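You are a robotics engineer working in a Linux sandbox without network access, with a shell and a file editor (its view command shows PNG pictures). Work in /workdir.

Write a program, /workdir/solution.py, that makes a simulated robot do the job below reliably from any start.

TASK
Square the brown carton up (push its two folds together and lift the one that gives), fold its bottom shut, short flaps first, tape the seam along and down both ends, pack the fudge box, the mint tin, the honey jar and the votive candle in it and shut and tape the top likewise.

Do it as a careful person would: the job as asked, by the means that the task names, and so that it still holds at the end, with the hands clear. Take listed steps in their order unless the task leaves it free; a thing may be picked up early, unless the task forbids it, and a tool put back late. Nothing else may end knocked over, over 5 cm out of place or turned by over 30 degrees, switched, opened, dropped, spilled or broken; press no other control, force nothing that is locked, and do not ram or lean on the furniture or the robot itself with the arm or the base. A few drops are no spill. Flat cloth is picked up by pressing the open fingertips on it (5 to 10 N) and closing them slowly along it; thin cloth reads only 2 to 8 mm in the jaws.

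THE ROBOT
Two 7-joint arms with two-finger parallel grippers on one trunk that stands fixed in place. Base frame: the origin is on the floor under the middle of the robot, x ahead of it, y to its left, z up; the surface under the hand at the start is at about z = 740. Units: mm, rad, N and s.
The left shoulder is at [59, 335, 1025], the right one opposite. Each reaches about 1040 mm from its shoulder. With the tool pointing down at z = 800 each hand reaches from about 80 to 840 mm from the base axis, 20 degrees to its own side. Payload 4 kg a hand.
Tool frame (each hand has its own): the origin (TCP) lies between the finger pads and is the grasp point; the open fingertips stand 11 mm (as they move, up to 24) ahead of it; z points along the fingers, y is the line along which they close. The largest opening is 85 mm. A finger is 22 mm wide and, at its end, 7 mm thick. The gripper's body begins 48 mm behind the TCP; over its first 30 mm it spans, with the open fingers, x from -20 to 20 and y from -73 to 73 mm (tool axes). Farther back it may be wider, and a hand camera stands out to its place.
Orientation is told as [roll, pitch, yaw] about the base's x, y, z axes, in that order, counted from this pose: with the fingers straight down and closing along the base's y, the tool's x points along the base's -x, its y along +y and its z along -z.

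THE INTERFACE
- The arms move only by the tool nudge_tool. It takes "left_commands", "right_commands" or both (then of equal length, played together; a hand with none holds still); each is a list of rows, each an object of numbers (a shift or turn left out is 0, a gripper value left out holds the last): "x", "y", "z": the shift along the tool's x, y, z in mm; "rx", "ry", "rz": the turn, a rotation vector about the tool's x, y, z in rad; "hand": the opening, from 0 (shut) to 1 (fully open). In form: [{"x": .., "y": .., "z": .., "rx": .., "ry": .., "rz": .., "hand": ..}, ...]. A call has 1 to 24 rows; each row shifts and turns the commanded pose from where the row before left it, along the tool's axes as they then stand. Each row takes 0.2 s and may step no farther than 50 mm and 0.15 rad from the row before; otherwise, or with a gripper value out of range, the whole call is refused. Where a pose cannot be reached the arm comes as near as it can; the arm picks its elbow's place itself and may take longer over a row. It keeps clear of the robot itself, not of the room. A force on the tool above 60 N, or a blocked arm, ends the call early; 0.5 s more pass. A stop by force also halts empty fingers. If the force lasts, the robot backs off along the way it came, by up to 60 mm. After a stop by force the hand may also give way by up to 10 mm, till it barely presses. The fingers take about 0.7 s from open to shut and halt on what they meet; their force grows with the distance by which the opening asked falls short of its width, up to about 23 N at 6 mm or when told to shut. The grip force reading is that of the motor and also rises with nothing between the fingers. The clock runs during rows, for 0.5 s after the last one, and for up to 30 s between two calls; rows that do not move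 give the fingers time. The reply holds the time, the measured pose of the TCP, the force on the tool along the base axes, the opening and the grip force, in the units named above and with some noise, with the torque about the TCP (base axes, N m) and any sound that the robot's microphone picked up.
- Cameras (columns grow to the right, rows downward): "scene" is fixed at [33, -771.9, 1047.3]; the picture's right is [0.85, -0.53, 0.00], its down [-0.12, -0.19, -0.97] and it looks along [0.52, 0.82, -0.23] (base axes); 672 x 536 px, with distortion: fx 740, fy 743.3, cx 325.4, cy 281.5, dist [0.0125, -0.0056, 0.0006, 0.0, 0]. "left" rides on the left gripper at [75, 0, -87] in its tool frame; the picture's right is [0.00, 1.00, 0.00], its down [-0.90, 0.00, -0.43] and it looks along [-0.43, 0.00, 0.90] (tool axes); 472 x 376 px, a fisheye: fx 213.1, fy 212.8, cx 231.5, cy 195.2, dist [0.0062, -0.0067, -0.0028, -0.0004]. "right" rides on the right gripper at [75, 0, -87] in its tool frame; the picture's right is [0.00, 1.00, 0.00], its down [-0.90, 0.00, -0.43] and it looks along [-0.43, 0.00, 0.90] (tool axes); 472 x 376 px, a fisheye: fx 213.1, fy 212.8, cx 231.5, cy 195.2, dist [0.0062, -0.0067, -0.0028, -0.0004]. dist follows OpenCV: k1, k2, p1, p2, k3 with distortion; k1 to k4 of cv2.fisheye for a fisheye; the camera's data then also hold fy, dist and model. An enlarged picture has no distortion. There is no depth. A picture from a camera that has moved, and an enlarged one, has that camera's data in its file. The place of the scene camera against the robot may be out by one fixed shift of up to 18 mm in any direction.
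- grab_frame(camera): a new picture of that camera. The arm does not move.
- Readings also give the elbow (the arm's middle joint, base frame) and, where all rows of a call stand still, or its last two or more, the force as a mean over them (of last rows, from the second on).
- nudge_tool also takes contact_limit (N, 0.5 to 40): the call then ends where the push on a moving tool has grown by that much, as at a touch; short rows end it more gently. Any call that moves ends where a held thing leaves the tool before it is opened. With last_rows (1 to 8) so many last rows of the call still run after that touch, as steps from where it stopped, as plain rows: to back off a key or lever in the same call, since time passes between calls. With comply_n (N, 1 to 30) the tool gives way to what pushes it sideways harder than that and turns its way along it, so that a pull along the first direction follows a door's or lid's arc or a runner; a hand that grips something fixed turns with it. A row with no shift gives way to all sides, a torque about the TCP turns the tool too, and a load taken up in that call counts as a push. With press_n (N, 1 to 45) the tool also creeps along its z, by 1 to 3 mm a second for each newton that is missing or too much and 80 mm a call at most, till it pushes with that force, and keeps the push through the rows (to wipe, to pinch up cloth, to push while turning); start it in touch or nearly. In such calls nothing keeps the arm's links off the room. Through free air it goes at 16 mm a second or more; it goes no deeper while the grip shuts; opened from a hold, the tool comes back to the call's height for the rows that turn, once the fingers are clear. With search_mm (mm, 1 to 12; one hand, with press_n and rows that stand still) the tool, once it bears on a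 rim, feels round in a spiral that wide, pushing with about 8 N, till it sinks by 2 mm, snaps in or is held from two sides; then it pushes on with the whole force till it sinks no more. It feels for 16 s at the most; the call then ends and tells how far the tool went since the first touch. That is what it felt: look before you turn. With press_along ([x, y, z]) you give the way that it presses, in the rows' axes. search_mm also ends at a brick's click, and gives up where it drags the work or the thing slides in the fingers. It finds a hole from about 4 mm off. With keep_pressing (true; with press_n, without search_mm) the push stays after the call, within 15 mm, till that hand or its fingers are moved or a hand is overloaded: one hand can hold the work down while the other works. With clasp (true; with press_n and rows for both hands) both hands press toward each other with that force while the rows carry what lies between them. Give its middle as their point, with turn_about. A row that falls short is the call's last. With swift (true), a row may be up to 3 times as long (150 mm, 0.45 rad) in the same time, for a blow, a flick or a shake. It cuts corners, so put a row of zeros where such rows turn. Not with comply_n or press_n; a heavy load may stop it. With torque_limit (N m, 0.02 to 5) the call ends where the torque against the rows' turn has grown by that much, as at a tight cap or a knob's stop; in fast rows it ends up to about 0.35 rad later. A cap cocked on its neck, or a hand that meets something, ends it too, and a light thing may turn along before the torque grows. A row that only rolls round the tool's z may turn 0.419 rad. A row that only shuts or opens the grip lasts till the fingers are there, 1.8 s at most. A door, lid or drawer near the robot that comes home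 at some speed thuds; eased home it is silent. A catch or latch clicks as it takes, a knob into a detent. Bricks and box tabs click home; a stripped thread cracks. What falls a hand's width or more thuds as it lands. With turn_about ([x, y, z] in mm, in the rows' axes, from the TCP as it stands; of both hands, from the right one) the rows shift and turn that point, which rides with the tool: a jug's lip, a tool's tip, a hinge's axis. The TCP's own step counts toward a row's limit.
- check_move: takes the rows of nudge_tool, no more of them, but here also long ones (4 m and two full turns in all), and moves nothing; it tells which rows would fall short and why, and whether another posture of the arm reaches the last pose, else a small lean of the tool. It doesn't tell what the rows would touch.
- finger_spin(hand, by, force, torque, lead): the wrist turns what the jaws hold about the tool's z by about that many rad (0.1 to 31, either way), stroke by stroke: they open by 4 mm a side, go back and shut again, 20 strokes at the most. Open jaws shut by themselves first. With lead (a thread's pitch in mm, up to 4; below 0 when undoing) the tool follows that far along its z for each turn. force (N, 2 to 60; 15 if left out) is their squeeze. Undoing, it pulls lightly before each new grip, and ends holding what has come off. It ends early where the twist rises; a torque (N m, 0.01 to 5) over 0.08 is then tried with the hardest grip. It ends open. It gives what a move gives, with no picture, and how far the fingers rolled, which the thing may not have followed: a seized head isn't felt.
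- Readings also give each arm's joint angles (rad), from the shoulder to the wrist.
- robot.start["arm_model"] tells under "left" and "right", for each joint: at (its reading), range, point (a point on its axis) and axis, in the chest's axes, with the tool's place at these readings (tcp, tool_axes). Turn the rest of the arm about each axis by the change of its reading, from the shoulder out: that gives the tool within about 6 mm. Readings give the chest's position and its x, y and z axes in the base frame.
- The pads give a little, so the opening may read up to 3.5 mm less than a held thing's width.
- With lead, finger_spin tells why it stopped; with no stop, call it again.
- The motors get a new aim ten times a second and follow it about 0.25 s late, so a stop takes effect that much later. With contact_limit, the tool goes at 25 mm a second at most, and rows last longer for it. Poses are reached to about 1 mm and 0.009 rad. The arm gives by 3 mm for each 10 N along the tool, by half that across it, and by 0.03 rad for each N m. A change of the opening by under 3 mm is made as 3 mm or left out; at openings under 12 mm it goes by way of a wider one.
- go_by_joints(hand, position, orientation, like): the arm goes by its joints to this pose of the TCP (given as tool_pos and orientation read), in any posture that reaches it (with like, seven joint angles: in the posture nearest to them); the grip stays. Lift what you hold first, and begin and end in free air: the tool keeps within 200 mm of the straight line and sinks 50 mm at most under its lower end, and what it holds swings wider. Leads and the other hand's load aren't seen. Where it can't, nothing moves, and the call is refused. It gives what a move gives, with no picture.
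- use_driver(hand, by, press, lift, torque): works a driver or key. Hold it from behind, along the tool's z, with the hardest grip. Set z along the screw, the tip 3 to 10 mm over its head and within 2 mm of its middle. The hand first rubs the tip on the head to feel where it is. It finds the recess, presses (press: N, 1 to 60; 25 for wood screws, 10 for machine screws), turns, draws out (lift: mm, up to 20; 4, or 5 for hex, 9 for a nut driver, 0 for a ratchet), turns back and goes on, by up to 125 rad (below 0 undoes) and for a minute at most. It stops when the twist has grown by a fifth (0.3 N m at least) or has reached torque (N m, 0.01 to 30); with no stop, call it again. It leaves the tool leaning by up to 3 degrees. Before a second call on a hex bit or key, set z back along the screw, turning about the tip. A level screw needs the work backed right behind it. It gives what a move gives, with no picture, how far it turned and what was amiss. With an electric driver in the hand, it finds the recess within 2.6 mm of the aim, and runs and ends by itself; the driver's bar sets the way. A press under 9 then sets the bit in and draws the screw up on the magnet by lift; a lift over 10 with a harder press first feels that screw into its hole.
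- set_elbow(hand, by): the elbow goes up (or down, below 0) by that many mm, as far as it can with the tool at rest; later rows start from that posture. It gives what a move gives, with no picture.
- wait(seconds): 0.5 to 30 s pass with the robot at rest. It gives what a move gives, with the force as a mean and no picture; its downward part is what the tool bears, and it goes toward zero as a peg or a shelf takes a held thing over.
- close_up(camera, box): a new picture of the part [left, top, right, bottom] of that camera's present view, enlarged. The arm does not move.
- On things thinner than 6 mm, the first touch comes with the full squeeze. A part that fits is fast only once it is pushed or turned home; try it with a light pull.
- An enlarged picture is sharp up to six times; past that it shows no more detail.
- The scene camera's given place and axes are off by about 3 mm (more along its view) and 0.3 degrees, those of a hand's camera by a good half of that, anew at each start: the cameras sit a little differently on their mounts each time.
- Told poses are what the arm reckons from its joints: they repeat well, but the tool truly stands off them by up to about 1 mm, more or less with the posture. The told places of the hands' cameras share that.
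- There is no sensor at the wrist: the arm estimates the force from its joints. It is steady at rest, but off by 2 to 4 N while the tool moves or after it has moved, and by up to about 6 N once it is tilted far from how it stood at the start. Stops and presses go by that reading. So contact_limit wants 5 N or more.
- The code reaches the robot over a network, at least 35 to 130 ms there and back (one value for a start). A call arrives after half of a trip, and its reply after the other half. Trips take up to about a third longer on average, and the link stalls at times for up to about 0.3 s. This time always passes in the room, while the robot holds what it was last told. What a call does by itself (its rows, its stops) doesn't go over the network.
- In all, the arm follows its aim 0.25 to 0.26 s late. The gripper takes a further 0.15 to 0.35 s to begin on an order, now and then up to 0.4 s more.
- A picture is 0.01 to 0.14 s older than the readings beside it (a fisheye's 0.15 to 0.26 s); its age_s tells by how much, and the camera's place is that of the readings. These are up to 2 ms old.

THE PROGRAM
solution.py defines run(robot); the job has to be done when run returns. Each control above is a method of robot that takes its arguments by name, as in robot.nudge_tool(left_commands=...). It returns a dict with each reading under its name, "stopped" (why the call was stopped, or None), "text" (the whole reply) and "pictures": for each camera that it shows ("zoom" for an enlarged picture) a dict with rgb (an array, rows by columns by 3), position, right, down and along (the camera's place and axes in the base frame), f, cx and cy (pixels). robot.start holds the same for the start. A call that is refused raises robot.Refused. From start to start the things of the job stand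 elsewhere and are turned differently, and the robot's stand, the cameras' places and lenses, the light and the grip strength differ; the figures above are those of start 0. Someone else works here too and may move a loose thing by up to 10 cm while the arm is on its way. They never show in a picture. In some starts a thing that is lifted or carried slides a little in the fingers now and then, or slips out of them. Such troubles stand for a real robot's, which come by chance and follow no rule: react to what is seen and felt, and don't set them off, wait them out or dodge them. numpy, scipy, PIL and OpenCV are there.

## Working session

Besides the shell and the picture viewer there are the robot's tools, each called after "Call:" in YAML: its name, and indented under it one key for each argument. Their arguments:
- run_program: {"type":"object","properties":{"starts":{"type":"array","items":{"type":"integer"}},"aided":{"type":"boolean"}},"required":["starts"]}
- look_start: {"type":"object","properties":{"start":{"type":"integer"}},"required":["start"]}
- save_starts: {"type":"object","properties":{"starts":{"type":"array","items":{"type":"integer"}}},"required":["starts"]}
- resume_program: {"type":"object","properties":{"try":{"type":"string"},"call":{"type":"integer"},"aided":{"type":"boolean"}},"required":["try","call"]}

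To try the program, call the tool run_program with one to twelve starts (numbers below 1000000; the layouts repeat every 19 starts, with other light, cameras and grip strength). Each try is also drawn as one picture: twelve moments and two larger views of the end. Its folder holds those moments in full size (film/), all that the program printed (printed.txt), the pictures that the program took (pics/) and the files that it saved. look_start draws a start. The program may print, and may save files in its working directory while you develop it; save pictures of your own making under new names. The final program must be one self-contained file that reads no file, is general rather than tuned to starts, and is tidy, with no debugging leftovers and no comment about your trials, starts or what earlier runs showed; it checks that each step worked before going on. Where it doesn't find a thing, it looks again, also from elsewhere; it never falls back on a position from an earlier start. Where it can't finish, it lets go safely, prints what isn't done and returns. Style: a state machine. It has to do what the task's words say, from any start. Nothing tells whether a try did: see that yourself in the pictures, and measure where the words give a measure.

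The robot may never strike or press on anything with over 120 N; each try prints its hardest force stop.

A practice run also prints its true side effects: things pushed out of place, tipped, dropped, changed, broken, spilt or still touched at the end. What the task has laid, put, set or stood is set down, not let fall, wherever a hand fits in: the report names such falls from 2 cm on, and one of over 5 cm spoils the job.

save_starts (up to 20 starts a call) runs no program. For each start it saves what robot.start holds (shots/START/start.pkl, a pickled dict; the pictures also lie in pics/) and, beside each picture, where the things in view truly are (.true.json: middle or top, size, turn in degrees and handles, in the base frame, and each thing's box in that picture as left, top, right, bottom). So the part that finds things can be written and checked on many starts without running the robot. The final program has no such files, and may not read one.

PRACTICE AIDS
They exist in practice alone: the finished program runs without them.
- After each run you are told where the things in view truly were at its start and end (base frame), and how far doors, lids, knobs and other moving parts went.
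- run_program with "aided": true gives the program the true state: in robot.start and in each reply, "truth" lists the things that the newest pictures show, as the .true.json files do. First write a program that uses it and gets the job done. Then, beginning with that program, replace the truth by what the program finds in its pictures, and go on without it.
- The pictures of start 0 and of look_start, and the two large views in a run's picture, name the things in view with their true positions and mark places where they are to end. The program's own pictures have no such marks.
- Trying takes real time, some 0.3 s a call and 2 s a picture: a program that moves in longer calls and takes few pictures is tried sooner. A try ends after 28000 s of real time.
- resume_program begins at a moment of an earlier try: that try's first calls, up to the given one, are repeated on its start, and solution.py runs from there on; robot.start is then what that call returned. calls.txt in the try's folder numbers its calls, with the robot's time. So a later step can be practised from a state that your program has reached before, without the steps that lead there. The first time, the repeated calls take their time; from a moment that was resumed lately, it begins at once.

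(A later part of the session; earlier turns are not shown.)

Call:
run_program:
  starts: [1,2,3,4,7,9,11,12,13,14,17,18]
  aided: true

```text
start 1: the program ran to its end; ended at 128 s after 62 calls; force stops 0; side effects: none; picture: runs/052_start1/film.png
truly, at the start (base frame, mm): brown carton middle [387.0, -66.0, 742.0], turned -114.0 degrees; fudge box middle [497.0, 124.0, 755.0], turned 94.0 degrees; brown carton inside top [347.0, -48.0, 818.0], turned -114.0 degrees; mint tin middle [487.0, 235.0, 752.0], turned 107.0 degrees; honey jar middle [610.0, 76.0, 761.0], turned 104.0 degrees; votive candle middle [394.0, 161.0, 759.0], turned -100.0 degrees; brown carton back top flap middle [408.0, -239.0, 751.0], turned to 0.0 degrees (shut 90.0, open 0.0); brown carton front top flap middle [468.0, -103.0, 742.0], turned to 0.0 degrees (shut 90.0, open 0.0); brown carton left top flap middle [479.0, -69.0, 748.0], turned to 0.0 degrees (shut 90.0, open 0.0); brown carton back wall middle [326.0, -203.0, 751.0], turned to 178.0 degrees (shut 90.0, open 0.0); brown carton left wall middle [402.0, -34.0, 748.0], turned to 2.0 degrees (shut 90.0, open 0.0); brown carton back bottom flap middle [245.0, -167.0, 751.0], turned to 0.0 degrees (shut 90.0, open 0.0); brown carton front bottom flap middle [306.0, -30.0, 742.0], turned to 0.0 degrees (shut 90.0, open 0.0); brown carton left bottom flap middle [324.0, 0.0, 748.0], turned to 0.0 degrees (shut 90.0, open 0.0); marker pen middle [820.0, 350.0, 749.0], turned -58.0 degrees; brown carton right bottom flap middle [234.0, -201.0, 744.0], turned to -0.0 degrees (shut 90.0, open 0.0)
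truly, at the end (base frame, mm): brown carton middle [363.0, -118.0, 742.0], turned -114.0 degrees; fudge box middle [497.0, 124.0, 755.0], turned 94.0 degrees; brown carton inside top [322.0, -101.0, 818.0], turned -114.0 degrees; mint tin middle [487.0, 235.0, 752.0], turned 107.0 degrees; honey jar middle [610.0, 76.0, 761.0], turned 104.0 degrees; votive candle middle [394.0, 161.0, 759.0], turned -100.0 degrees; brown carton back wall middle [361.0, -124.0, 895.0], turned to 92.5 degrees (shut 90.0, open 0.0); brown carton left wall middle [407.0, -19.0, 819.0], turned to 87.5 degrees (shut 90.0, open 0.0); brown carton right wall middle [317.0, -224.0, 819.0], turned to 87.5 degrees (shut 90.0, open 0.0); brown carton back bottom flap middle [279.0, -89.0, 895.0], turned to 0.1 degrees (shut 90.0, open 0.0); brown carton back top flap middle [442.0, -160.0, 895.0], turned to 0.1 degrees (shut 90.0, open 0.0); brown carton left bottom flap middle [329.0, 15.0, 819.0], turned to 0.0 degrees (shut 90.0, open 0.0); brown carton right bottom flap middle [239.0, -190.0, 818.0], turned to -0.0 degrees (shut 90.0, open 0.0); brown carton left top flap middle [485.0, -53.0, 819.0], turned to 0.0 degrees (shut 90.0, open 0.0); brown carton right top flap middle [395.0, -258.0, 818.0], turned to 0.0 degrees (shut 90.0, open 0.0); brown carton front bottom flap middle [282.0, -83.0, 742.0], turned to 0.0 degrees (shut 90.0, open 0.0)
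truly, parts that move: brown carton back top flap turns from 90 (shut) to 0 (open) degrees: 0 at the start, 0 to 0.1 on the way, 0.1 at the end; brown carton front top flap turns from 90 (shut) to 0 (open) degrees: 0 at the start, 0 to 0 on the way, -0 at the end; brown carton left top flap turns from 90 (shut) to 0 (open) degrees: 0 at the start, 0 to 0 on the way, 0 at the end; brown carton back wall turns from 90 (shut) to 0 (open) degrees: 178 at the start, 45 to 178 on the way, 92.5 at the end; brown carton left wall turns from 90 (shut) to 0 (open) degrees: 2 at the start, 2 to 135 on the way, 87.5 at the end; brown carton back bottom flap turns from 90 (shut) to 0 (open) degrees: 0 at the start, 0 to 0.1 on the way, 0.1 at the end; brown carton front bottom flap turns from 90 (shut) to 0 (open) degrees: 0 at the start, 0 to 0 on the way, 0 at the end; brown carton left bottom flap turns from 90 (shut) to 0 (open) degrees: 0 at the start, 0 to 0 on the way, 0 at the end
stand_up (bottom): right hand out of reach, approached as far as the arm can: row 9 (row 9: joint 4 at its end (1 is at the shoulder); short by 12.0 mm and 0.0 rad)
stand_up (bottom): right hand out of reach, approached as far as the arm can: row 9 (row 9: joint 4 at its end (1 is at the shoulder); short by 29.0 mm and 0.0 rad)
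stand_up (bottom): right hand out of reach, approached as far as the arm can: row 9 (row 9: joint 4 at its end (1 is at the shoulder); short by 21.0 mm and 0.0 rad)
stand_up (bottom): right hand out of reach, approached as far as the arm can: row 9 (row 9: joint 4 at its end (1 is at the shoulder); short by 17.0 mm and 0.0 rad)
Not done: fold the bottom shut, tape the bottom, turn the carton over, pack the fudge box, pack the mint tin, pack the honey jar, pack the votive candle, fold the top shut, tape the top

start 2: the program ran to its end; ended at 439 s after 239 calls; force stops 0; side effects: none; picture: runs/052_start2/film.png
truly, at the start (base frame, mm): brown carton middle [543.0, -250.0, 742.0], turned -78.0 degrees; fudge box middle [636.0, 7.0, 755.0], turned -19.0 degrees; brown carton inside top [499.0, -260.0, 818.0], turned -78.0 degrees; mint tin middle [429.0, 149.0, 752.0], turned -140.0 degrees; honey jar middle [517.0, -81.0, 761.0], turned -180.0 degrees; votive candle middle [418.0, -17.0, 759.0], turned 120.0 degrees; brown carton back bottom flap middle [487.0, -415.0, 751.0], turned to 0.0 degrees (shut 90.0, open 0.0); brown carton right bottom flap middle [498.0, -449.0, 744.0], turned to -0.0 degrees (shut 90.0, open 0.0); brown carton back wall middle [574.0, -397.0, 751.0], turned to 178.0 degrees (shut 90.0, open 0.0); brown carton right wall middle [581.0, -432.0, 744.0], turned to 2.0 degrees (shut 90.0, open 0.0); green tape gun middle [466.0, -649.0, 769.0], turned -3.0 degrees; brown carton right top flap middle [664.0, -414.0, 744.0], turned to -0.0 degrees (shut 90.0, open 0.0); brown carton back top flap middle [661.0, -379.0, 751.0], turned to 0.0 degrees (shut 90.0, open 0.0); brown carton front bottom flap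 middle [456.0, -269.0, 742.0], turned to 0.0 degrees (shut 90.0, open 0.0); brown carton left bottom flap middle [453.0, -234.0, 748.0], turned to 0.0 degrees (shut 90.0, open 0.0); brown carton left wall middle [536.0, -216.0, 748.0], turned to 2.0 degrees (shut 90.0, open 0.0)
truly, at the end (base frame, mm): brown carton middle [516.0, -278.0, 792.0], turned -91.0 degrees; fudge box middle [411.0, -264.0, 761.0], turned -93.0 degrees; brown carton inside top [439.0, -276.0, 748.0], turned -91.0 degrees; mint tin middle [429.0, 149.0, 752.0], turned -140.0 degrees; honey jar middle [517.0, -81.0, 761.0], turned -180.0 degrees; votive candle middle [418.0, -17.0, 759.0], turned 120.0 degrees; brown carton left top flap middle [441.0, -168.0, 877.0], turned to 0.0 degrees (shut 90.0, open 0.0); mirror drum middle [325.0, 745.0, 800.0], turned -90.0 degrees; brown carton left wall middle [441.0, -168.0, 792.0], turned to 87.4 degrees (shut 90.0, open 0.0); brown carton left bottom flap middle [442.0, -206.0, 746.0], turned to 90.0 degrees (shut 90.0, open 0.0); brown carton back top flap middle [363.0, -281.0, 881.0], turned to 1.3 degrees (shut 90.0, open 0.0)
truly, parts that move: brown carton back bottom flap turns from 90 (shut) to 0 (open) degrees: 0 at the start, 0 to 90.4 on the way, 90.3 at the end; brown carton right bottom flap turns from 90 (shut) to 0 (open) degrees: -0 at the start, -0 to 152.7 on the way, 90 at the end; brown carton back wall turns from 90 (shut) to 0 (open) degrees: 178 at the start, 45 to 178 on the way, 92.6 at the end; brown carton right wall turns from 90 (shut) to 0 (open) degrees: 2 at the start, 2 to 135 on the way, 87.4 at the end; brown carton right top flap turns from 90 (shut) to 0 (open) degrees: -0 at the start, -0 to -0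 on the way, -0 at the end; brown carton back top flap turns from 90 (shut) to 0 (open) degrees: 0 at the start, 0 to 1.9 on the way, 1.3 at the end; brown carton front bottom flap turns from 90 (shut) to 0 (open) degrees: 0 at the start, 0 to 90.4 on the way, 90.3 at the end; brown carton left bottom flap turns from 90 (shut) to 0 (open) degrees: 0 at the start, 0 to 152.9 on the way, 90 at the end
pack (top): the fudge box has been moved
pack (top): the mint tin has been moved
pack (top): the mint tin has been moved
pack (top): the mint tin has been moved
pack (top): the mint tin has been moved
Not done: pack the mint tin, pack the honey jar, pack the votive candle, fold the top shut, tape the top

start 3: the program ran to its end; ended at 673 s after 373 calls; force stops 0; side effects: none; picture: runs/052_start3/film.png
truly, at the start (base frame, mm): brown carton middle [392.0, -99.0, 742.0], turned -86.0 degrees; fudge box middle [490.0, 198.0, 755.0], turned 110.0 degrees; brown carton inside top [348.0, -103.0, 818.0], turned -86.0 degrees; mint tin middle [384.0, 156.0, 752.0], turned -149.0 degrees; honey jar middle [376.0, 245.0, 761.0], turned 41.0 degrees; votive candle middle [620.0, 64.0, 759.0], turned -145.0 degrees; brown carton back top flap middle [492.0, -242.0, 751.0], turned to 0.0 degrees (shut 90.0, open 0.0); brown carton back wall middle [403.0, -249.0, 751.0], turned to 178.0 degrees (shut 90.0, open 0.0); brown carton front top flap middle [481.0, -93.0, 742.0], turned to 0.0 degrees (shut 90.0, open 0.0); brown carton left top flap middle [474.0, -58.0, 748.0], turned to 0.0 degrees (shut 90.0, open 0.0); brown carton back bottom flap middle [315.0, -256.0, 751.0], turned to 0.0 degrees (shut 90.0, open 0.0); brown carton left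 wall middle [389.0, -64.0, 748.0], turned to 2.0 degrees (shut 90.0, open 0.0); brown carton front bottom flap middle [303.0, -106.0, 742.0], turned to 0.0 degrees (shut 90.0, open 0.0); brown carton left bottom flap middle [305.0, -71.0, 748.0], turned to 0.0 degrees (shut 90.0, open 0.0); green tape gun middle [556.0, -506.0, 769.0], turned 3.0 degrees; leaflet middle [817.0, -114.0, 873.0], turned -91.0 degrees
truly, at the end (base frame, mm): brown carton middle [527.0, -196.0, 792.0], turned -91.0 degrees; green tape gun middle [558.0, -504.0, 769.0], turned 5.0 degrees; brown carton right top flap middle [447.0, -271.0, 839.0], turned to 90.6 degrees (shut 90.0, open 0.0); brown carton left top flap middle [453.0, -124.0, 838.0], turned to 91.5 degrees (shut 90.0, open 0.0); brown carton right wall middle [448.0, -309.0, 792.0], turned to 87.4 degrees (shut 90.0, open 0.0); brown carton left wall middle [452.0, -86.0, 792.0], turned to 87.4 degrees (shut 90.0, open 0.0); brown carton back top flap middle [411.0, -200.0, 843.0], turned to 90.2 degrees (shut 90.0, open 0.0); brown carton front top flap middle [488.0, -195.0, 843.0], turned to 90.3 degrees (shut 90.0, open 0.0)
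truly, parts that move: brown carton back top flap turns from 90 (shut) to 0 (open) degrees: 0 at the start, 0 to 90.4 on the way, 90.2 at the end; brown carton back wall turns from 90 (shut) to 0 (open) degrees: 178 at the start, 45 to 178 on the way, 92.6 at the end; brown carton front top flap turns from 90 (shut) to 0 (open) degrees: 0 at the start, -1.5 to 90.4 on the way, 90.3 at the end; brown carton left top flap turns from 90 (shut) to 0 (open) degrees: 0 at the start, 0 to 152 on the way, 91.5 at the end; brown carton back bottom flap turns from 90 (shut) to 0 (open) degrees: 0 at the start, 0 to 90.4 on the way, 90 at the end; brown carton left wall turns from 90 (shut) to 0 (open) degrees: 2 at the start, 2 to 135 on the way, 87.4 at the end; brown carton front bottom flap turns from 90 (shut) to 0 (open) degrees: 0 at the start, 0 to 90.4 on the way, 90 at the end; brown carton left bottom flap turns from 90 (shut) to 0 (open) degrees: 0 at the start, 0 to 152.3 on the way, 89.7 at the end
turn_over (bottom): the hands do not feel the carton between them
pack (top): the fudge box has been moved
pack (top): the mint tin has been moved
pack (top): the mint tin has been moved
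The carton is packed and taped.

start 4: the program ran to its end; ended at 380 s after 208 calls; force stops 0; side effects: none; picture: runs/052_start4/film.png
truly, at the start (base frame, mm): brown carton middle [374.0, -35.0, 742.0], turned -92.0 degrees; fudge box middle [603.0, 212.0, 755.0], turned 156.0 degrees; brown carton inside top [330.0, -33.0, 818.0], turned -92.0 degrees; mint tin middle [361.0, 170.0, 752.0], turned -12.0 degrees; honey jar middle [269.0, 194.0, 761.0], turned -107.0 degrees; votive candle middle [381.0, 281.0, 759.0], turned 18.0 degrees; leaflet middle [671.0, -88.0, 873.0], turned -92.0 degrees; brown carton back top flap middle [458.0, -188.0, 751.0], turned to 0.0 degrees (shut 90.0, open 0.0); brown carton front top flap middle [463.0, -38.0, 742.0], turned to 0.0 degrees (shut 90.0, open 0.0); brown carton back wall middle [369.0, -185.0, 751.0], turned to 178.0 degrees (shut 90.0, open 0.0); brown carton left top flap middle [460.0, -3.0, 748.0], turned to 0.0 degrees (shut 90.0, open 0.0); brown carton left wall middle [375.0, 0.0, 748.0], turned to 2.0 degrees (shut 90.0, open 0.0); green tape gun middle [415.0, -397.0, 769.0], turned -4.0 degrees; brown carton back bottom flap middle [281.0, -182.0, 751.0], turned to 0.0 degrees (shut 90.0, open 0.0); marker pen middle [820.0, 400.0, 749.0], turned -58.0 degrees; brown carton front bottom flap middle [286.0, -32.0, 742.0], turned to 0.0 degrees (shut 90.0, open 0.0)
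truly, at the end (base frame, mm): brown carton middle [466.0, -157.0, 792.0], turned -90.0 degrees; fudge box middle [603.0, 212.0, 755.0], turned 156.0 degrees; brown carton inside top [389.0, -156.0, 748.0], turned -90.0 degrees; mint tin middle [361.0, 170.0, 752.0], turned -12.0 degrees; honey jar middle [269.0, 194.0, 761.0], turned -107.0 degrees; votive candle middle [381.0, 281.0, 759.0], turned 18.0 degrees; brown carton right top flap middle [389.0, -272.0, 877.0], turned to 0.1 degrees (shut 90.0, open 0.0); brown carton back top flap middle [313.0, -163.0, 881.0], turned to 1.3 degrees (shut 90.0, open 0.0); brown carton front top flap middle [465.0, -157.0, 881.0], turned to 0.5 degrees (shut 90.0, open 0.0); brown carton left top flap middle [389.0, -48.0, 877.0], turned to 0.0 degrees (shut 90.0, open 0.0); brown carton left wall middle [389.0, -48.0, 792.0], turned to 87.4 degrees (shut 90.0, open 0.0); brown carton right wall middle [389.0, -272.0, 792.0], turned to 87.4 degrees (shut 90.0, open 0.0); brown carton back wall middle [312.0, -163.0, 792.0], turned to 92.6 degrees (shut 90.0, open 0.0); brown carton right bottom flap middle [387.0, -233.0, 746.0], turned to 90.0 degrees (shut 90.0, open 0.0); brown carton back bottom flap middle [350.0, -163.0, 742.0], turned to 90.2 degrees (shut 90.0, open 0.0); brown carton front bottom flap middle [428.0, -157.0, 742.0], turned to 90.3 degrees (shut 90.0, open 0.0)
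truly, parts that move: brown carton back top flap turns from 90 (shut) to 0 (open) degrees: 0 at the start, 0 to 2 on the way, 1.3 at the end; brown carton front top flap turns from 90 (shut) to 0 (open) degrees: 0 at the start, 0 to 1.1 on the way, 0.5 at the end; brown carton back wall turns from 90 (shut) to 0 (open) degrees: 178 at the start, 45 to 178 on the way, 92.6 at the end; brown carton left top flap turns from 90 (shut) to 0 (open) degrees: 0 at the start, 0 to 0 on the way, 0 at the end; brown carton left wall turns from 90 (shut) to 0 (open) degrees: 2 at the start, 2 to 135 on the way, 87.4 at the end; brown carton back bottom flap turns from 90 (shut) to 0 (open) degrees: 0 at the start, 0 to 90.3 on the way, 90.2 at the end; brown carton front bottom flap turns from 90 (shut) to 0 (open) degrees: 0 at the start, 0 to 90.4 on the way, 90.3 at the end; brown carton left bottom flap turns from 90 (shut) to 0 (open) degrees: 0 at the start, 0 to 152.2 on the way, 90 at the end
tape (bottom): the tape was not heard to part
check_open (top): the carton is not seen open
check_open (top): the carton is not seen open
check_open (top): the carton is not seen open
check_open (top): the carton is not seen open
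Not done: turn the carton over, pack the fudge box, pack the mint tin, pack the honey jar, pack the votive candle, fold the top shut, tape the top

start 7: the program ran to its end; ended at 387 s after 224 calls; force stops 0; side effects: none; picture: runs/052_start7/film.png
truly, at the start (base frame, mm): brown carton middle [502.0, -146.0, 742.0], turned -113.0 degrees; fudge box middle [540.0, 170.0, 755.0], turned 110.0 degrees; brown carton inside top [461.0, -129.0, 818.0], turned -113.0 degrees; mint tin middle [455.0, 71.0, 752.0], turned -73.0 degrees; honey jar middle [565.0, 44.0, 761.0], turned 3.0 degrees; votive candle middle [656.0, 103.0, 759.0], turned 38.0 degrees; brown carton back top flap middle [525.0, -319.0, 751.0], turned to 0.0 degrees (shut 90.0, open 0.0); brown carton back wall middle [444.0, -284.0, 751.0], turned to 178.0 degrees (shut 90.0, open 0.0); brown carton front top flap middle [584.0, -181.0, 742.0], turned to 0.0 degrees (shut 90.0, open 0.0); brown carton left top flap middle [594.0, -147.0, 748.0], turned to 0.0 degrees (shut 90.0, open 0.0); brown carton left wall middle [516.0, -114.0, 748.0], turned to 2.0 degrees (shut 90.0, open 0.0); brown carton back bottom flap middle [362.0, -249.0, 751.0], turned to 0.0 degrees (shut 90.0, open 0.0); brown carton right bottom flap middle [352.0, -283.0, 744.0], turned to -0.0 degrees (shut 90.0, open 0.0); brown carton front bottom flap middle [421.0, -111.0, 742.0], turned to 0.0 degrees (shut 90.0, open 0.0); brown carton left bottom flap middle [438.0, -81.0, 748.0], turned to 0.0 degrees (shut 90.0, open 0.0); leaflet middle [854.0, -205.0, 873.0], turned -88.0 degrees
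truly, at the end (base frame, mm): brown carton middle [512.0, -196.0, 792.0], turned -90.0 degrees; fudge box middle [407.0, -188.0, 761.0], turned 88.0 degrees; mint tin middle [455.0, 71.0, 752.0], turned -73.0 degrees; honey jar middle [565.0, 44.0, 761.0], turned 3.0 degrees; votive candle middle [656.0, 103.0, 759.0], turned 38.0 degrees; brown carton left top flap middle [436.0, -87.0, 877.0], turned to -0.0 degrees (shut 90.0, open 0.0); brown carton left wall middle [436.0, -87.0, 792.0], turned to 87.4 degrees (shut 90.0, open 0.0); brown carton front top flap middle [512.0, -196.0, 881.0], turned to 0.7 degrees (shut 90.0, open 0.0); brown carton back top flap middle [359.0, -202.0, 881.0], turned to 0.2 degrees (shut 90.0, open 0.0); brown carton left bottom flap middle [437.0, -125.0, 746.0], turned to 89.9 degrees (shut 90.0, open 0.0); brown carton right top flap middle [436.0, -311.0, 877.0], turned to 0.0 degrees (shut 90.0, open 0.0); brown carton back wall middle [359.0, -202.0, 792.0], turned to 92.6 degrees (shut 90.0, open 0.0); brown carton front bottom flap middle [474.0, -196.0, 742.0], turned to 90.3 degrees (shut 90.0, open 0.0); brown carton back bottom flap middle [397.0, -202.0, 742.0], turned to 90.2 degrees (shut 90.0, open 0.0); brown carton right wall middle [436.0, -311.0, 792.0], turned to 87.4 degrees (shut 90.0, open 0.0); green tape gun middle [563.0, -678.0, 769.0], turned 29.0 degrees
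truly, parts that move: brown carton back top flap turns from 90 (shut) to 0 (open) degrees: 0 at the start, 0 to 1.6 on the way, 0.2 at the end; brown carton back wall turns from 90 (shut) to 0 (open) degrees: 178 at the start, 45 to 178 on the way, 92.6 at the end; brown carton front top flap turns from 90 (shut) to 0 (open) degrees: 0 at the start, 0 to 1.4 on the way, 0.7 at the end; brown carton left top flap turns from 90 (shut) to 0 (open) degrees: 0 at the start, 0 to 0 on the way, -0 at the end; brown carton left wall turns from 90 (shut) to 0 (open) degrees: 2 at the start, 2 to 135 on the way, 87.4 at the end; brown carton back bottom flap turns from 90 (shut) to 0 (open) degrees: 0 at the start, 0 to 90.4 on the way, 90.2 at the end; brown carton right bottom flap turns from 90 (shut) to 0 (open) degrees: -0 at the start, -0 to 151.7 on the way, 90 at the end; brown carton front bottom flap turns from 90 (shut) to 0 (open) degrees: 0 at the start, 0 to 90.4 on the way, 90.3 at the end
tape (bottom): the tape was not heard to part
pack (top): the mint tin has been moved
pack (top): the mint tin has been moved
pack (top): the mint tin has been moved
pack (top): the mint tin has been moved
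Not done: pack the mint tin, pack the honey jar, pack the votive candle, fold the top shut, tape the top

start 9: the program ran to its end; ended at 632 s after 332 calls; force stops 0; side effects: none; picture: runs/052_start9/film.png
truly, at the start (base frame, mm): brown carton middle [566.0, 84.0, 742.0], turned -95.0 degrees; fudge box middle [519.0, 400.0, 755.0], turned -129.0 degrees; brown carton inside top [522.0, 88.0, 818.0], turned -95.0 degrees; mint tin middle [371.0, 146.0, 752.0], turned 138.0 degrees; honey jar middle [661.0, 246.0, 761.0], turned 72.0 degrees; votive candle middle [583.0, 252.0, 759.0], turned 179.0 degrees; brown carton back bottom flap middle [465.0, -58.0, 751.0], turned to 0.0 degrees (shut 90.0, open 0.0); brown carton right bottom flap middle [466.0, -94.0, 744.0], turned to -0.0 degrees (shut 90.0, open 0.0); brown carton back wall middle [554.0, -66.0, 751.0], turned to 178.0 degrees (shut 90.0, open 0.0); brown carton right wall middle [551.0, -101.0, 744.0], turned to 2.0 degrees (shut 90.0, open 0.0); brown carton back top flap middle [642.0, -73.0, 751.0], turned to 0.0 degrees (shut 90.0, open 0.0); brown carton right top flap middle [636.0, -108.0, 744.0], turned to -0.0 degrees (shut 90.0, open 0.0); brown carton front bottom flap middle [478.0, 91.0, 742.0], turned to 0.0 degrees (shut 90.0, open 0.0); brown carton left bottom flap middle [484.0, 126.0, 748.0], turned to 0.0 degrees (shut 90.0, open 0.0); brown carton left wall middle [569.0, 119.0, 748.0], turned to 2.0 degrees (shut 90.0, open 0.0); brown carton front top flap middle [655.0, 77.0, 742.0], turned to 0.0 degrees (shut 90.0, open 0.0)
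truly, at the end (base frame, mm): brown carton middle [510.0, -165.0, 792.0], turned -90.0 degrees; green tape gun middle [528.0, -405.0, 769.0], turned 26.0 degrees; brown carton right top flap middle [432.0, -242.0, 839.0], turned to 90.7 degrees (shut 90.0, open 0.0); brown carton left top flap middle [435.0, -94.0, 838.0], turned to 91.4 degrees (shut 90.0, open 0.0); brown carton right wall middle [434.0, -280.0, 792.0], turned to 87.4 degrees (shut 90.0, open 0.0); brown carton left wall middle [434.0, -56.0, 792.0], turned to 87.4 degrees (shut 90.0, open 0.0); brown carton back top flap middle [395.0, -171.0, 843.0], turned to 90.2 degrees (shut 90.0, open 0.0); brown carton front top flap middle [472.0, -165.0, 843.0], turned to 90.3 degrees (shut 90.0, open 0.0)
truly, parts that move: brown carton back bottom flap turns from 90 (shut) to 0 (open) degrees: 0 at the start, 0 to 90.4 on the way, 90 at the end; brown carton right bottom flap turns from 90 (shut) to 0 (open) degrees: -0 at the start, -0 to 152.8 on the way, 89.7 at the end; brown carton back wall turns from 90 (shut) to 0 (open) degrees: 178 at the start, 45 to 178 on the way, 92.6 at the end; brown carton right wall turns from 90 (shut) to 0 (open) degrees: 2 at the start, 2 to 135 on the way, 87.4 at the end; brown carton back top flap turns from 90 (shut) to 0 (open) degrees: 0 at the start, 0 to 90.3 on the way, 90.2 at the end; brown carton right top flap turns from 90 (shut) to 0 (open) degrees: -0 at the start, -0 to 150.7 on the way, 90.7 at the end; brown carton front bottom flap turns from 90 (shut) to 0 (open) degrees: 0 at the start, 0 to 90.4 on the way, 90 at the end; brown carton left bottom flap turns from 90 (shut) to 0 (open) degrees: 0 at the start, 0 to 150.9 on the way, 89.7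 at the end
pack (top): the mint tin has been moved
The carton is packed and taped.

start 11: the program ran to its end; ended at 422 s after 225 calls; force stops 0; side effects: none; picture: runs/052_start11/film.png
truly, at the start (base frame, mm): brown carton middle [345.0, -185.0, 742.0], turned -77.0 degrees; fudge box middle [286.0, 29.0, 755.0], turned -17.0 degrees; brown carton inside top [302.0, -195.0, 818.0], turned -77.0 degrees; mint tin middle [517.0, 77.0, 752.0], turned -99.0 degrees; honey jar middle [345.0, 124.0, 761.0], turned -25.0 degrees; votive candle middle [482.0, -32.0, 759.0], turned -95.0 degrees; green tape gun middle [391.0, -519.0, 769.0], turned -16.0 degrees; brown carton right top flap middle [471.0, -345.0, 744.0], turned to -0.0 degrees (shut 90.0, open 0.0); brown carton back top flap middle [466.0, -310.0, 751.0], turned to 0.0 degrees (shut 90.0, open 0.0); brown carton right wall middle [388.0, -365.0, 744.0], turned to 2.0 degrees (shut 90.0, open 0.0); brown carton back wall middle [380.0, -331.0, 751.0], turned to 178.0 degrees (shut 90.0, open 0.0); brown carton right bottom flap middle [305.0, -384.0, 744.0], turned to -0.0 degrees (shut 90.0, open 0.0); leaflet middle [720.0, -260.0, 873.0], turned -90.0 degrees; brown carton back bottom flap middle [293.0, -351.0, 751.0], turned to 0.0 degrees (shut 90.0, open 0.0); brown carton left top flap middle [420.0, -131.0, 748.0], turned to 0.0 degrees (shut 90.0, open 0.0); brown carton front top flap middle [431.0, -164.0, 742.0], turned to 0.0 degrees (shut 90.0, open 0.0)
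truly, at the end (base frame, mm): brown carton middle [517.0, -226.0, 792.0], turned -90.0 degrees; fudge box middle [411.0, -213.0, 761.0], turned -92.0 degrees; brown carton inside top [440.0, -225.0, 748.0], turned -90.0 degrees; mint tin middle [517.0, 77.0, 752.0], turned -99.0 degrees; honey jar middle [345.0, 124.0, 761.0], turned -25.0 degrees; votive candle middle [482.0, -32.0, 759.0], turned -95.0 degrees; brown carton left top flap middle [440.0, -117.0, 877.0], turned to 0.0 degrees (shut 90.0, open 0.0); brown carton left wall middle [440.0, -117.0, 792.0], turned to 87.4 degrees (shut 90.0, open 0.0); brown carton front top flap middle [516.0, -226.0, 881.0], turned to 0.3 degrees (shut 90.0, open 0.0); brown carton left bottom flap middle [442.0, -155.0, 746.0], turned to 89.9 degrees (shut 90.0, open 0.0); brown carton back top flap middle [364.0, -231.0, 881.0], turned to 1.1 degrees (shut 90.0, open 0.0); mirror drum middle [275.0, 795.0, 800.0], turned -90.0 degrees; brown carton front bottom flap middle [478.0, -226.0, 742.0], turned to 90.2 degrees (shut 90.0, open 0.0); brown carton back wall middle [363.0, -231.0, 792.0], turned to 92.6 degrees (shut 90.0, open 0.0); brown carton back bottom flap middle [401.0, -232.0, 742.0], turned to 90.2 degrees (shut 90.0, open 0.0); leaflet middle [720.0, -260.0, 873.0], turned -90.0 degrees
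truly, parts that move: brown carton right top flap turns from 90 (shut) to 0 (open) degrees: -0 at the start, -0 to 0.1 on the way, 0.1 at the end; brown carton back top flap turns from 90 (shut) to 0 (open) degrees: 0 at the start, 0 to 2.2 on the way, 1.1 at the end; brown carton right wall turns from 90 (shut) to 0 (open) degrees: 2 at the start, 2 to 135 on the way, 87.4 at the end; brown carton back wall turns from 90 (shut) to 0 (open) degrees: 178 at the start, 45 to 178 on the way, 92.6 at the end; brown carton right bottom flap turns from 90 (shut) to 0 (open) degrees: -0 at the start, -0 to 152.9 on the way, 89.9 at the end; brown carton back bottom flap turns from 90 (shut) to 0 (open) degrees: 0 at the start, 0 to 90.4 on the way, 90.2 at the end; brown carton left top flap turns from 90 (shut) to 0 (open) degrees: 0 at the start, 0 to 0 on the way, 0 at the end; brown carton front top flap turns from 90 (shut) to 0 (open) degrees: 0 at the start, 0 to 1.1 on the way, 0.3 at the end
pack (top): the mint tin has been moved
pack (top): the mint tin has been moved
pack (top): the mint tin has been moved
pack (top): the mint tin has been moved
Not done: pack the mint tin, pack the honey jar, pack the votive candle, fold the top shut, tape the top

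start 12: the program ran to its end; ended at 825 s after 422 calls; force stops 0; side effects: none; picture: runs/052_start12/film.png
truly, at the start (base frame, mm): brown carton middle [538.0, -159.0, 742.0], turned -90.0 degrees; fudge box middle [675.0, 30.0, 755.0], turned -13.0 degrees; brown carton inside top [493.0, -158.0, 818.0], turned -90.0 degrees; mint tin middle [417.0, 68.0, 752.0], turned -161.0 degrees; honey jar middle [363.0, -56.0, 761.0], turned 69.0 degrees; votive candle middle [446.0, 231.0, 759.0], turned -146.0 degrees; brown carton back bottom flap middle [448.0, -308.0, 751.0], turned to 0.0 degrees (shut 90.0, open 0.0); brown carton back wall middle [537.0, -309.0, 751.0], turned to 178.0 degrees (shut 90.0, open 0.0); brown carton right bottom flap middle [452.0, -343.0, 744.0], turned to -0.0 degrees (shut 90.0, open 0.0); brown carton right wall middle [537.0, -344.0, 744.0], turned to 2.0 degrees (shut 90.0, open 0.0); brown carton front bottom flap middle [449.0, -158.0, 742.0], turned to 0.0 degrees (shut 90.0, open 0.0); brown carton left bottom flap middle [453.0, -123.0, 748.0], turned to 0.0 degrees (shut 90.0, open 0.0); brown carton left wall middle [538.0, -124.0, 748.0], turned to 2.0 degrees (shut 90.0, open 0.0); brown carton back top flap middle [626.0, -309.0, 751.0], turned to 0.0 degrees (shut 90.0, open 0.0); brown carton front top flap middle [627.0, -159.0, 742.0], turned to 0.0 degrees (shut 90.0, open 0.0); brown carton left top flap middle [623.0, -124.0, 748.0], turned to 0.0 degrees (shut 90.0, open 0.0)
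truly, at the end (base frame, mm): brown carton middle [525.0, -257.0, 792.0], turned -91.0 degrees; green tape gun middle [516.0, -518.0, 769.0], turned 10.0 degrees; brown carton right top flap middle [446.0, -333.0, 839.0], turned to 90.7 degrees (shut 90.0, open 0.0); brown carton right wall middle [446.0, -371.0, 792.0], turned to 87.5 degrees (shut 90.0, open 0.0); brown carton left top flap middle [451.0, -185.0, 839.0], turned to 90.7 degrees (shut 90.0, open 0.0); brown carton left wall middle [450.0, -147.0, 792.0], turned to 87.5 degrees (shut 90.0, open 0.0); brown carton back top flap middle [410.0, -262.0, 843.0], turned to 90.2 degrees (shut 90.0, open 0.0); brown carton front top flap middle [487.0, -256.0, 843.0], turned to 90.3 degrees (shut 90.0, open 0.0); brown carton back wall middle [371.0, -261.0, 792.0], turned to 92.5 degrees (shut 90.0, open 0.0)
truly, parts that move: brown carton back bottom flap turns from 90 (shut) to 0 (open) degrees: 0 at the start, 0 to 90.4 on the way, 90 at the end; brown carton back wall turns from 90 (shut) to 0 (open) degrees: 178 at the start, 45 to 178 on the way, 92.5 at the end; brown carton right bottom flap turns from 90 (shut) to 0 (open) degrees: -0 at the start, -0 to 153.9 on the way, 89.7 at the end; brown carton right wall turns from 90 (shut) to 0 (open) degrees: 2 at the start, 2 to 135 on the way, 87.5 at the end; brown carton front bottom flap turns from 90 (shut) to 0 (open) degrees: 0 at the start, 0 to 90.3 on the way, 90 at the end; brown carton left bottom flap turns from 90 (shut) to 0 (open) degrees: 0 at the start, 0 to 150.5 on the way, 89.7 at the end; brown carton left wall turns from 90 (shut) to 0 (open) degrees: 2 at the start, 2 to 135 on the way, 87.5 at the end; brown carton back top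 flap turns from 90 (shut) to 0 (open) degrees: 0 at the start, 0 to 90.3 on the way, 90.2 at the end
pack (top): the mint tin met something on its way into the carton
pack (top): the mint tin met something on its way into the carton
pack (top): the mint tin has been moved
tape (top): the tape gun slipped out of the right hand
tape (top): the tape was not heard to part
The carton is packed and taped.

start 13: the program ran to its end; ended at 427 s after 228 calls; force stops 0; side effects: none; picture: runs/052_start13/film.png
truly, at the start (base frame, mm): brown carton middle [344.0, -186.0, 742.0], turned -71.0 degrees; fudge box middle [607.0, 204.0, 755.0], turned -28.0 degrees; brown carton inside top [301.0, -200.0, 818.0], turned -71.0 degrees; mint tin middle [345.0, 160.0, 752.0], turned -91.0 degrees; honey jar middle [438.0, 36.0, 761.0], turned -8.0 degrees; votive candle middle [536.0, -82.0, 759.0], turned 161.0 degrees; green tape gun middle [430.0, -526.0, 769.0], turned 24.0 degrees; brown carton back top flap middle [476.0, -299.0, 751.0], turned to 0.0 degrees (shut 90.0, open 0.0); brown carton back wall middle [392.0, -328.0, 751.0], turned to 178.0 degrees (shut 90.0, open 0.0); brown carton back bottom flap middle [307.0, -356.0, 751.0], turned to 0.0 degrees (shut 90.0, open 0.0); leaflet middle [721.0, -124.0, 873.0], turned -98.0 degrees; brown carton front top flap middle [428.0, -157.0, 742.0], turned to 0.0 degrees (shut 90.0, open 0.0); brown carton left top flap middle [413.0, -125.0, 748.0], turned to 0.0 degrees (shut 90.0, open 0.0); brown carton left wall middle [332.0, -152.0, 748.0], turned to 2.0 degrees (shut 90.0, open 0.0); brown carton front bottom flap middle [259.0, -214.0, 742.0], turned to 0.0 degrees (shut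 90.0, open 0.0); brown carton left bottom flap middle [252.0, -179.0, 748.0], turned to 0.0 degrees (shut 90.0, open 0.0)
truly, at the end (base frame, mm): brown carton middle [477.0, -257.0, 792.0], turned -91.0 degrees; fudge box middle [372.0, -243.0, 761.0], turned -91.0 degrees; brown carton inside top [400.0, -256.0, 748.0], turned -91.0 degrees; mint tin middle [345.0, 160.0, 752.0], turned -91.0 degrees; honey jar middle [438.0, 36.0, 761.0], turned -8.0 degrees; votive candle middle [536.0, -82.0, 759.0], turned 161.0 degrees; brown carton left top flap middle [402.0, -147.0, 877.0], turned to 0.0 degrees (shut 90.0, open 0.0); brown carton left wall middle [402.0, -147.0, 792.0], turned to 87.4 degrees (shut 90.0, open 0.0); brown carton left bottom flap middle [403.0, -185.0, 746.0], turned to 90.0 degrees (shut 90.0, open 0.0); brown carton back top flap middle [324.0, -260.0, 881.0], turned to 1.3 degrees (shut 90.0, open 0.0); brown carton front top flap middle [476.0, -257.0, 881.0], turned to 0.8 degrees (shut 90.0, open 0.0)
truly, parts that move: brown carton back top flap turns from 90 (shut) to 0 (open) degrees: 0 at the start, 0 to 1.6 on the way, 1.3 at the end; brown carton back wall turns from 90 (shut) to 0 (open) degrees: 178 at the start, 45 to 178 on the way, 92.6 at the end; brown carton back bottom flap turns from 90 (shut) to 0 (open) degrees: 0 at the start, 0 to 90.4 on the way, 90.3 at the end; brown carton front top flap turns from 90 (shut) to 0 (open) degrees: 0 at the start, 0 to 1.3 on the way, 0.8 at the end; brown carton left top flap turns from 90 (shut) to 0 (open) degrees: 0 at the start, 0 to 0 on the way, 0 at the end; brown carton left wall turns from 90 (shut) to 0 (open) degrees: 2 at the start, 2 to 135 on the way, 87.4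 at the end; brown carton front bottom flap turns from 90 (shut) to 0 (open) degrees: 0 at the start, 0 to 90.3 on the way, 90.3 at the end; brown carton left bottom flap turns from 90 (shut) to 0 (open) degrees: 0 at the start, 0 to 151.3 on the way, 90 at the end
pack (top): the mint tin has been moved
pack (top): the mint tin has been moved
pack (top): the mint tin has been moved
pack (top): the mint tin has been moved
Not done: pack the mint tin, pack the honey jar, pack the votive candle, fold the top shut, tape the top

start 14: the program ran to its end; ended at 411 s after 224 calls; force stops 0; side effects: none; picture: runs/052_start14/film.png
truly, at the start (base frame, mm): brown carton middle [324.0, -94.0, 742.0], turned -72.0 degrees; fudge box middle [590.0, 67.0, 755.0], turned 159.0 degrees; brown carton inside top [281.0, -107.0, 818.0], turned -72.0 degrees; mint tin middle [319.0, 152.0, 752.0], turned 27.0 degrees; honey jar middle [421.0, 112.0, 761.0], turned -176.0 degrees; votive candle middle [372.0, 280.0, 759.0], turned -97.0 degrees; brown carton back top flap middle [454.0, -209.0, 751.0], turned to 0.0 degrees (shut 90.0, open 0.0); leaflet middle [670.0, -221.0, 873.0], turned -87.0 degrees; brown carton right top flap middle [461.0, -243.0, 744.0], turned to -0.0 degrees (shut 90.0, open 0.0); brown carton back wall middle [370.0, -236.0, 751.0], turned to 178.0 degrees (shut 90.0, open 0.0); brown carton right wall middle [381.0, -270.0, 744.0], turned to 2.0 degrees (shut 90.0, open 0.0); brown carton right bottom flap middle [300.0, -296.0, 744.0], turned to -0.0 degrees (shut 90.0, open 0.0); brown carton back bottom flap middle [285.0, -263.0, 751.0], turned to 0.0 degrees (shut 90.0, open 0.0); brown carton front top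 flap middle [408.0, -66.0, 742.0], turned to 0.0 degrees (shut 90.0, open 0.0); brown carton left top flap middle [394.0, -34.0, 748.0], turned to 0.0 degrees (shut 90.0, open 0.0); brown carton left wall middle [313.0, -60.0, 748.0], turned to 2.0 degrees (shut 90.0, open 0.0)
truly, at the end (base frame, mm): brown carton middle [463.0, -209.0, 792.0], turned -91.0 degrees; fudge box middle [357.0, -196.0, 761.0], turned 87.0 degrees; mint tin middle [319.0, 152.0, 752.0], turned 27.0 degrees; honey jar middle [421.0, 112.0, 761.0], turned -176.0 degrees; votive candle middle [372.0, 280.0, 759.0], turned -97.0 degrees; brown carton left top flap middle [388.0, -99.0, 877.0], turned to 0.0 degrees (shut 90.0, open 0.0); brown carton left wall middle [388.0, -99.0, 792.0], turned to 87.4 degrees (shut 90.0, open 0.0); brown carton right top flap middle [384.0, -322.0, 877.0], turned to -0.0 degrees (shut 90.0, open 0.0); green tape gun middle [415.0, -564.0, 769.0], turned -5.0 degrees; brown carton back top flap middle [310.0, -212.0, 881.0], turned to 1.3 degrees (shut 90.0, open 0.0); brown carton left bottom flap middle [389.0, -137.0, 746.0], turned to 90.0 degrees (shut 90.0, open 0.0); brown carton right wall middle [384.0, -322.0, 792.0], turned to 87.4 degrees (shut 90.0, open 0.0); brown carton front top flap middle [463.0, -209.0, 881.0], turned to 0.4 degrees (shut 90.0, open 0.0); brown carton back wall middle [310.0, -212.0, 792.0], turned to 92.6 degrees (shut 90.0, open 0.0); brown carton back bottom flap middle [348.0, -213.0, 742.0], turned to 90.3 degrees (shut 90.0, open 0.0)
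truly, parts that move: brown carton back top flap turns from 90 (shut) to 0 (open) degrees: 0 at the start, 0 to 2.2 on the way, 1.3 at the end; brown carton right top flap turns from 90 (shut) to 0 (open) degrees: -0 at the start, -0 to -0 on the way, -0 at the end; brown carton back wall turns from 90 (shut) to 0 (open) degrees: 178 at the start, 45 to 178 on the way, 92.6 at the end; brown carton right wall turns from 90 (shut) to 0 (open) degrees: 2 at the start, 2 to 135 on the way, 87.4 at the end; brown carton right bottom flap turns from 90 (shut) to 0 (open) degrees: -0 at the start, -0 to 153.6 on the way, 90 at the end; brown carton back bottom flap turns from 90 (shut) to 0 (open) degrees: 0 at the start, 0 to 90.4 on the way, 90.3 at the end; brown carton front top flap turns from 90 (shut) to 0 (open) degrees: 0 at the start, 0 to 1.5 on the way, 0.4 at the end; brown carton left top flap turns from 90 (shut) to 0 (open) degrees: 0 at the start, 0 to 0 on the way, 0 at the end
pack (top): the mint tin has been moved
pack (top): the mint tin has been moved
pack (top): the mint tin has been moved
pack (top): the mint tin has been moved
Not done: pack the mint tin, pack the honey jar, pack the votive candle, fold the top shut, tape the top

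start 17: the program ran to its end; ended at 627 s after 335 calls; force stops 0; side effects: none; picture: runs/052_start17/film.png
truly, at the start (base frame, mm): brown carton middle [444.0, -214.0, 742.0], turned -93.0 degrees; fudge box middle [352.0, 119.0, 755.0], turned -146.0 degrees; brown carton inside top [400.0, -211.0, 818.0], turned -93.0 degrees; mint tin middle [416.0, -1.0, 752.0], turned -93.0 degrees; honey jar middle [381.0, 242.0, 761.0], turned 90.0 degrees; votive candle middle [523.0, 44.0, 759.0], turned 50.0 degrees; brown carton back wall middle [435.0, -364.0, 751.0], turned to 178.0 degrees (shut 90.0, open 0.0); brown carton left wall middle [446.0, -179.0, 748.0], turned to 2.0 degrees (shut 90.0, open 0.0); brown carton back top flap middle [524.0, -369.0, 751.0], turned to 0.0 degrees (shut 90.0, open 0.0); brown carton front top flap middle [533.0, -219.0, 742.0], turned to 0.0 degrees (shut 90.0, open 0.0); brown carton left top flap middle [531.0, -184.0, 748.0], turned to 0.0 degrees (shut 90.0, open 0.0); brown carton back bottom flap middle [347.0, -358.0, 751.0], turned to 0.0 degrees (shut 90.0, open 0.0); brown carton front bottom flap middle [356.0, -209.0, 742.0], turned to 0.0 degrees (shut 90.0, open 0.0); brown carton left bottom flap middle [362.0, -174.0, 748.0], turned to 0.0 degrees (shut 90.0, open 0.0); green tape gun middle [446.0, -563.0, 769.0], turned 19.0 degrees; leaflet middle [766.0, -133.0, 873.0], turned -71.0 degrees
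truly, at the end (base frame, mm): brown carton middle [525.0, -204.0, 792.0], turned -89.0 degrees; green tape gun middle [447.0, -556.0, 769.0], turned 21.0 degrees; brown carton left top flap middle [448.0, -136.0, 838.0], turned to 91.2 degrees (shut 90.0, open 0.0); brown carton right top flap middle [449.0, -283.0, 839.0], turned to 90.7 degrees (shut 90.0, open 0.0); brown carton left wall middle [445.0, -98.0, 792.0], turned to 87.4 degrees (shut 90.0, open 0.0); brown carton right wall middle [451.0, -321.0, 792.0], turned to 87.4 degrees (shut 90.0, open 0.0); brown carton back top flap middle [410.0, -214.0, 843.0], turned to 90.2 degrees (shut 90.0, open 0.0); brown carton front top flap middle [487.0, -205.0, 843.0], turned to 90.3 degrees (shut 90.0, open 0.0)
truly, parts that move: brown carton back wall turns from 90 (shut) to 0 (open) degrees: 178 at the start, 45 to 178 on the way, 92.6 at the end; brown carton left wall turns from 90 (shut) to 0 (open) degrees: 2 at the start, 2 to 135 on the way, 87.4 at the end; brown carton back top flap turns from 90 (shut) to 0 (open) degrees: 0 at the start, -0.1 to 90.4 on the way, 90.2 at the end; brown carton front top flap turns from 90 (shut) to 0 (open) degrees: 0 at the start, -1.1 to 90.3 on the way, 90.3 at the end; brown carton left top flap turns from 90 (shut) to 0 (open) degrees: 0 at the start, 0 to 151.6 on the way, 91.2 at the end; brown carton back bottom flap turns from 90 (shut) to 0 (open) degrees: 0 at the start, 0 to 90.4 on the way, 90 at the end; brown carton front bottom flap turns from 90 (shut) to 0 (open) degrees: 0 at the start, 0 to 90.4 on the way, 90 at the end; brown carton left bottom flap turns from 90 (shut) to 0 (open) degrees: 0 at the start, 0 to 152.9 on the way, 89.7 at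 the end
pack (top): the fudge box has been moved
The carton is packed and taped.

start 18: the program ran to its end; ended at 392 s after 223 calls; force stops 0; side effects: none; picture: runs/052_start18/film.png
truly, at the start (base frame, mm): brown carton middle [426.0, -175.0, 742.0], turned -100.0 degrees; fudge box middle [563.0, 183.0, 755.0], turned -95.0 degrees; brown carton inside top [382.0, -167.0, 818.0], turned -100.0 degrees; mint tin middle [288.0, 199.0, 752.0], turned -7.0 degrees; honey jar middle [516.0, 86.0, 761.0], turned 23.0 degrees; votive candle middle [509.0, -9.0, 759.0], turned 11.0 degrees; brown carton back wall middle [400.0, -323.0, 751.0], turned to 178.0 degrees (shut 90.0, open 0.0); brown carton back top flap middle [488.0, -338.0, 751.0], turned to 0.0 degrees (shut 90.0, open 0.0); brown carton back bottom flap middle [313.0, -308.0, 751.0], turned to 0.0 degrees (shut 90.0, open 0.0); brown carton front top flap middle [513.0, -190.0, 742.0], turned to 0.0 degrees (shut 90.0, open 0.0); brown carton left wall middle [432.0, -140.0, 748.0], turned to 2.0 degrees (shut 90.0, open 0.0); brown carton left top flap middle [515.0, -155.0, 748.0], turned to 0.0 degrees (shut 90.0, open 0.0); brown carton front bottom flap middle [338.0, -160.0, 742.0], turned to 0.0 degrees (shut 90.0, open 0.0); green tape gun middle [389.0, -541.0, 769.0], turned 10.0 degrees; brown carton left bottom flap middle [348.0, -126.0, 748.0], turned to 0.0 degrees (shut 90.0, open 0.0); leaflet middle [729.0, -200.0, 873.0], turned -90.0 degrees
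truly, at the end (base frame, mm): brown carton middle [515.0, -207.0, 792.0], turned -91.0 degrees; fudge box middle [409.0, -195.0, 761.0], turned -91.0 degrees; brown carton inside top [438.0, -206.0, 748.0], turned -91.0 degrees; mint tin middle [288.0, 199.0, 752.0], turned -7.0 degrees; honey jar middle [516.0, 86.0, 761.0], turned 23.0 degrees; votive candle middle [509.0, -9.0, 759.0], turned 11.0 degrees; brown carton right top flap middle [436.0, -321.0, 877.0], turned to 0.0 degrees (shut 90.0, open 0.0); green tape gun middle [394.0, -537.0, 769.0], turned 11.0 degrees; brown carton left top flap middle [439.0, -98.0, 877.0], turned to 0.0 degrees (shut 90.0, open 0.0); brown carton left wall middle [439.0, -98.0, 792.0], turned to 87.4 degrees (shut 90.0, open 0.0); brown carton right wall middle [436.0, -321.0, 792.0], turned to 87.4 degrees (shut 90.0, open 0.0); brown carton back top flap middle [362.0, -212.0, 881.0], turned to 0.9 degrees (shut 90.0, open 0.0); brown carton left bottom flap middle [440.0, -136.0, 746.0], turned to 89.9 degrees (shut 90.0, open 0.0)
truly, parts that move: brown carton back wall turns from 90 (shut) to 0 (open) degrees: 178 at the start, 45 to 178 on the way, 92.6 at the end; brown carton back top flap turns from 90 (shut) to 0 (open) degrees: 0 at the start, 0 to 1.7 on the way, 0.9 at the end; brown carton back bottom flap turns from 90 (shut) to 0 (open) degrees: 0 at the start, 0 to 90.4 on the way, 90.3 at the end; brown carton front top flap turns from 90 (shut) to 0 (open) degrees: 0 at the start, 0 to 1.8 on the way, 0.8 at the end; brown carton left wall turns from 90 (shut) to 0 (open) degrees: 2 at the start, 2 to 135 on the way, 87.4 at the end; brown carton left top flap turns from 90 (shut) to 0 (open) degrees: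 0 at the start, 0 to 0 on the way, 0 at the end; brown carton front bottom flap turns from 90 (shut) to 0 (open) degrees: 0 at the start, 0 to 90.3 on the way, 90.2 at the end; brown carton left bottom flap turns from 90 (shut) to 0 (open) degrees: 0 at the start, 0 to 151 on the way, 89.9 at the end
tape (bottom): the tape was not heard to part
pack (top): the mint tin has been moved
pack (top): the mint tin has been moved
pack (top): the mint tin has been moved
pack (top): the mint tin has been moved
Not done: pack the mint tin, pack the honey jar, pack the votive candle, fold the top shut, tape the top
```

```bash
cd /workdir; for s in 2 13 18 17; do echo == $s; grep -B3 "has been moved" runs/052_start$s/log.txt | grep -E "fit" | head -3; done; ls runs/052_start13/fit_*good* | sed -n '8,20p' | tr '\n' ' '; grep -n "fit good" runs/052_start13/log.txt | sed -n '5,16p'; grep "fit open" runs/052_start4/log.txt | tail -8;  ls runs/052_start4/fit_*open* | tail -3
```

```text
== 2
   fit good_shape [636.5   8.7 -18.7] s0.00 d [30. 30. 15.]
   fit good_shape [434.2 138.7  -3. ] s0.53 d [ 0.7  0.8 13.4]
   fit good_shape [431.6 137.7 -11.6] s0.53 d [ 0.8  0.8 12.7]
== 13
   fit good_shape [344.4 144.4   0.9] s0.72 d [ 0.6  0.9 13.1]
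   fit good_shape [344.8 144.6  -1.7] s0.78 d [ 0.6  1.  13.1]
   fit good_shape [345.  144.5  -4.8] s0.76 d [ 0.6  1.  12.4]
== 18
   fit good_shape [278.4 209.4  -0.5] s0.72 d [ 0.7  0.8 12.6]
   fit good_shape [277.8 208.7  -1.4] s0.69 d [ 0.8  0.8 13. ]
   fit good_shape [277.7 208.2  -9.6] s0.60 d [ 0.8  0.8 13.4]
== 17
   fit good_shape [355.1 118.8  34.3] s0.00 d [30. 30. 15.]
runs/052_start13/fit_044_good_shape.jpg runs/052_start13/fit_045_good_shape.jpg runs/052_start13/fit_046_good_shape.jpg runs/052_start13/fit_047_good_shape.jpg runs/052_start13/fit_048_good_shape.jpg runs/052_start13/fit_049_good_shape.jpg runs/052_start13/fit_050_good_shape.jpg runs/052_start13/fit_051_good_shape.jpg runs/052_start13/fit_052_good_shape.jpg runs/052_start13/fit_053_good_shape.jpg runs/052_start13/fit_054_good_shape.jpg runs/052_start13/fit_055_good_shape.jpg 185:   fit good_shape [609.1 205.1 -27.6] s1.00 d [0.3 0.3 0.6]
188:   fit good_shape [608.7 205.1 -27.8] s1.00 d [0.3 0.3 0.6]
191:   fit good_shape [608.1 205.  -27.9] s1.00 d [0.4 0.4 0.9]
211:   fit good_shape [346.  159.1   4. ] s0.99 d [0.4 0.5 9.4]
214:   fit good_shape [345.9 156.9 -11.9] s0.77 d [ 0.5  0.8 11.1]
217:   fit good_shape [344.4 144.4   0.9] s0.72 d [ 0.6  0.9 13.1]
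226:   fit good_shape [346.2 158.9  -2.8] s0.89 d [ 0.5  0.6 10.4]
229:   fit good_shape [347.1 154.9  -9.2] s0.77 d [ 0.5  0.9 13. ]
232:   fit good_shape [344.8 144.6  -1.7] s0.78 d [ 0.6  1.  13.1]
241:   fit good_shape [346.  158.9  -9.8] s0.93 d [ 0.4  0.6 10.7]
244:   fit good_shape [346.7 154.6 -13.1] s0.76 d [ 0.5  1.  13. ]
247:   fit good_shape [345.  144.5  -4.8] s0.76 d [ 0.6  1.  12.4]
   fit open_shape [ 386.  -156.8    0.1    2.5] s0.41 d [0.4 0.5 0.4 0.8]
   fit open_shape [ 386.  -157.    -0.1    3.3] s0.41 d [0.4 0.5 0.4 0.8]
   fit open_shape [ 387.7 -160.5    2.3   -5. ] s0.45 d [0.4 0.5 0.3 0.7]
   fit open_shape [ 387.  -160.5    1.9   -4.4] s0.43 d [0.5 0.5 0.4 0.7]
   fit open_shape [ 388.5 -160.5    2.2   -2. ] s0.42 d [0.4 0.5 0.3 0.7]
   fit open_shape [ 388.4 -160.2    2.2   -2.3] s0.41 d [0.4 0.5 0.3 0.7]
   fit open_shape [ 386.7 -157.4   -0.4    2. ] s0.41 d [0.4 0.4 0.4 0.8]
   fit open_shape [ 386.6 -157.8   -0.7    3.8] s0.40 d [0.4 0.5 0.4 0.9]
runs/052_start4/fit_059_open_shape.jpg
runs/052_start4/fit_060_open_shape.jpg
runs/052_start4/fit_061_open_shape.jpg
```

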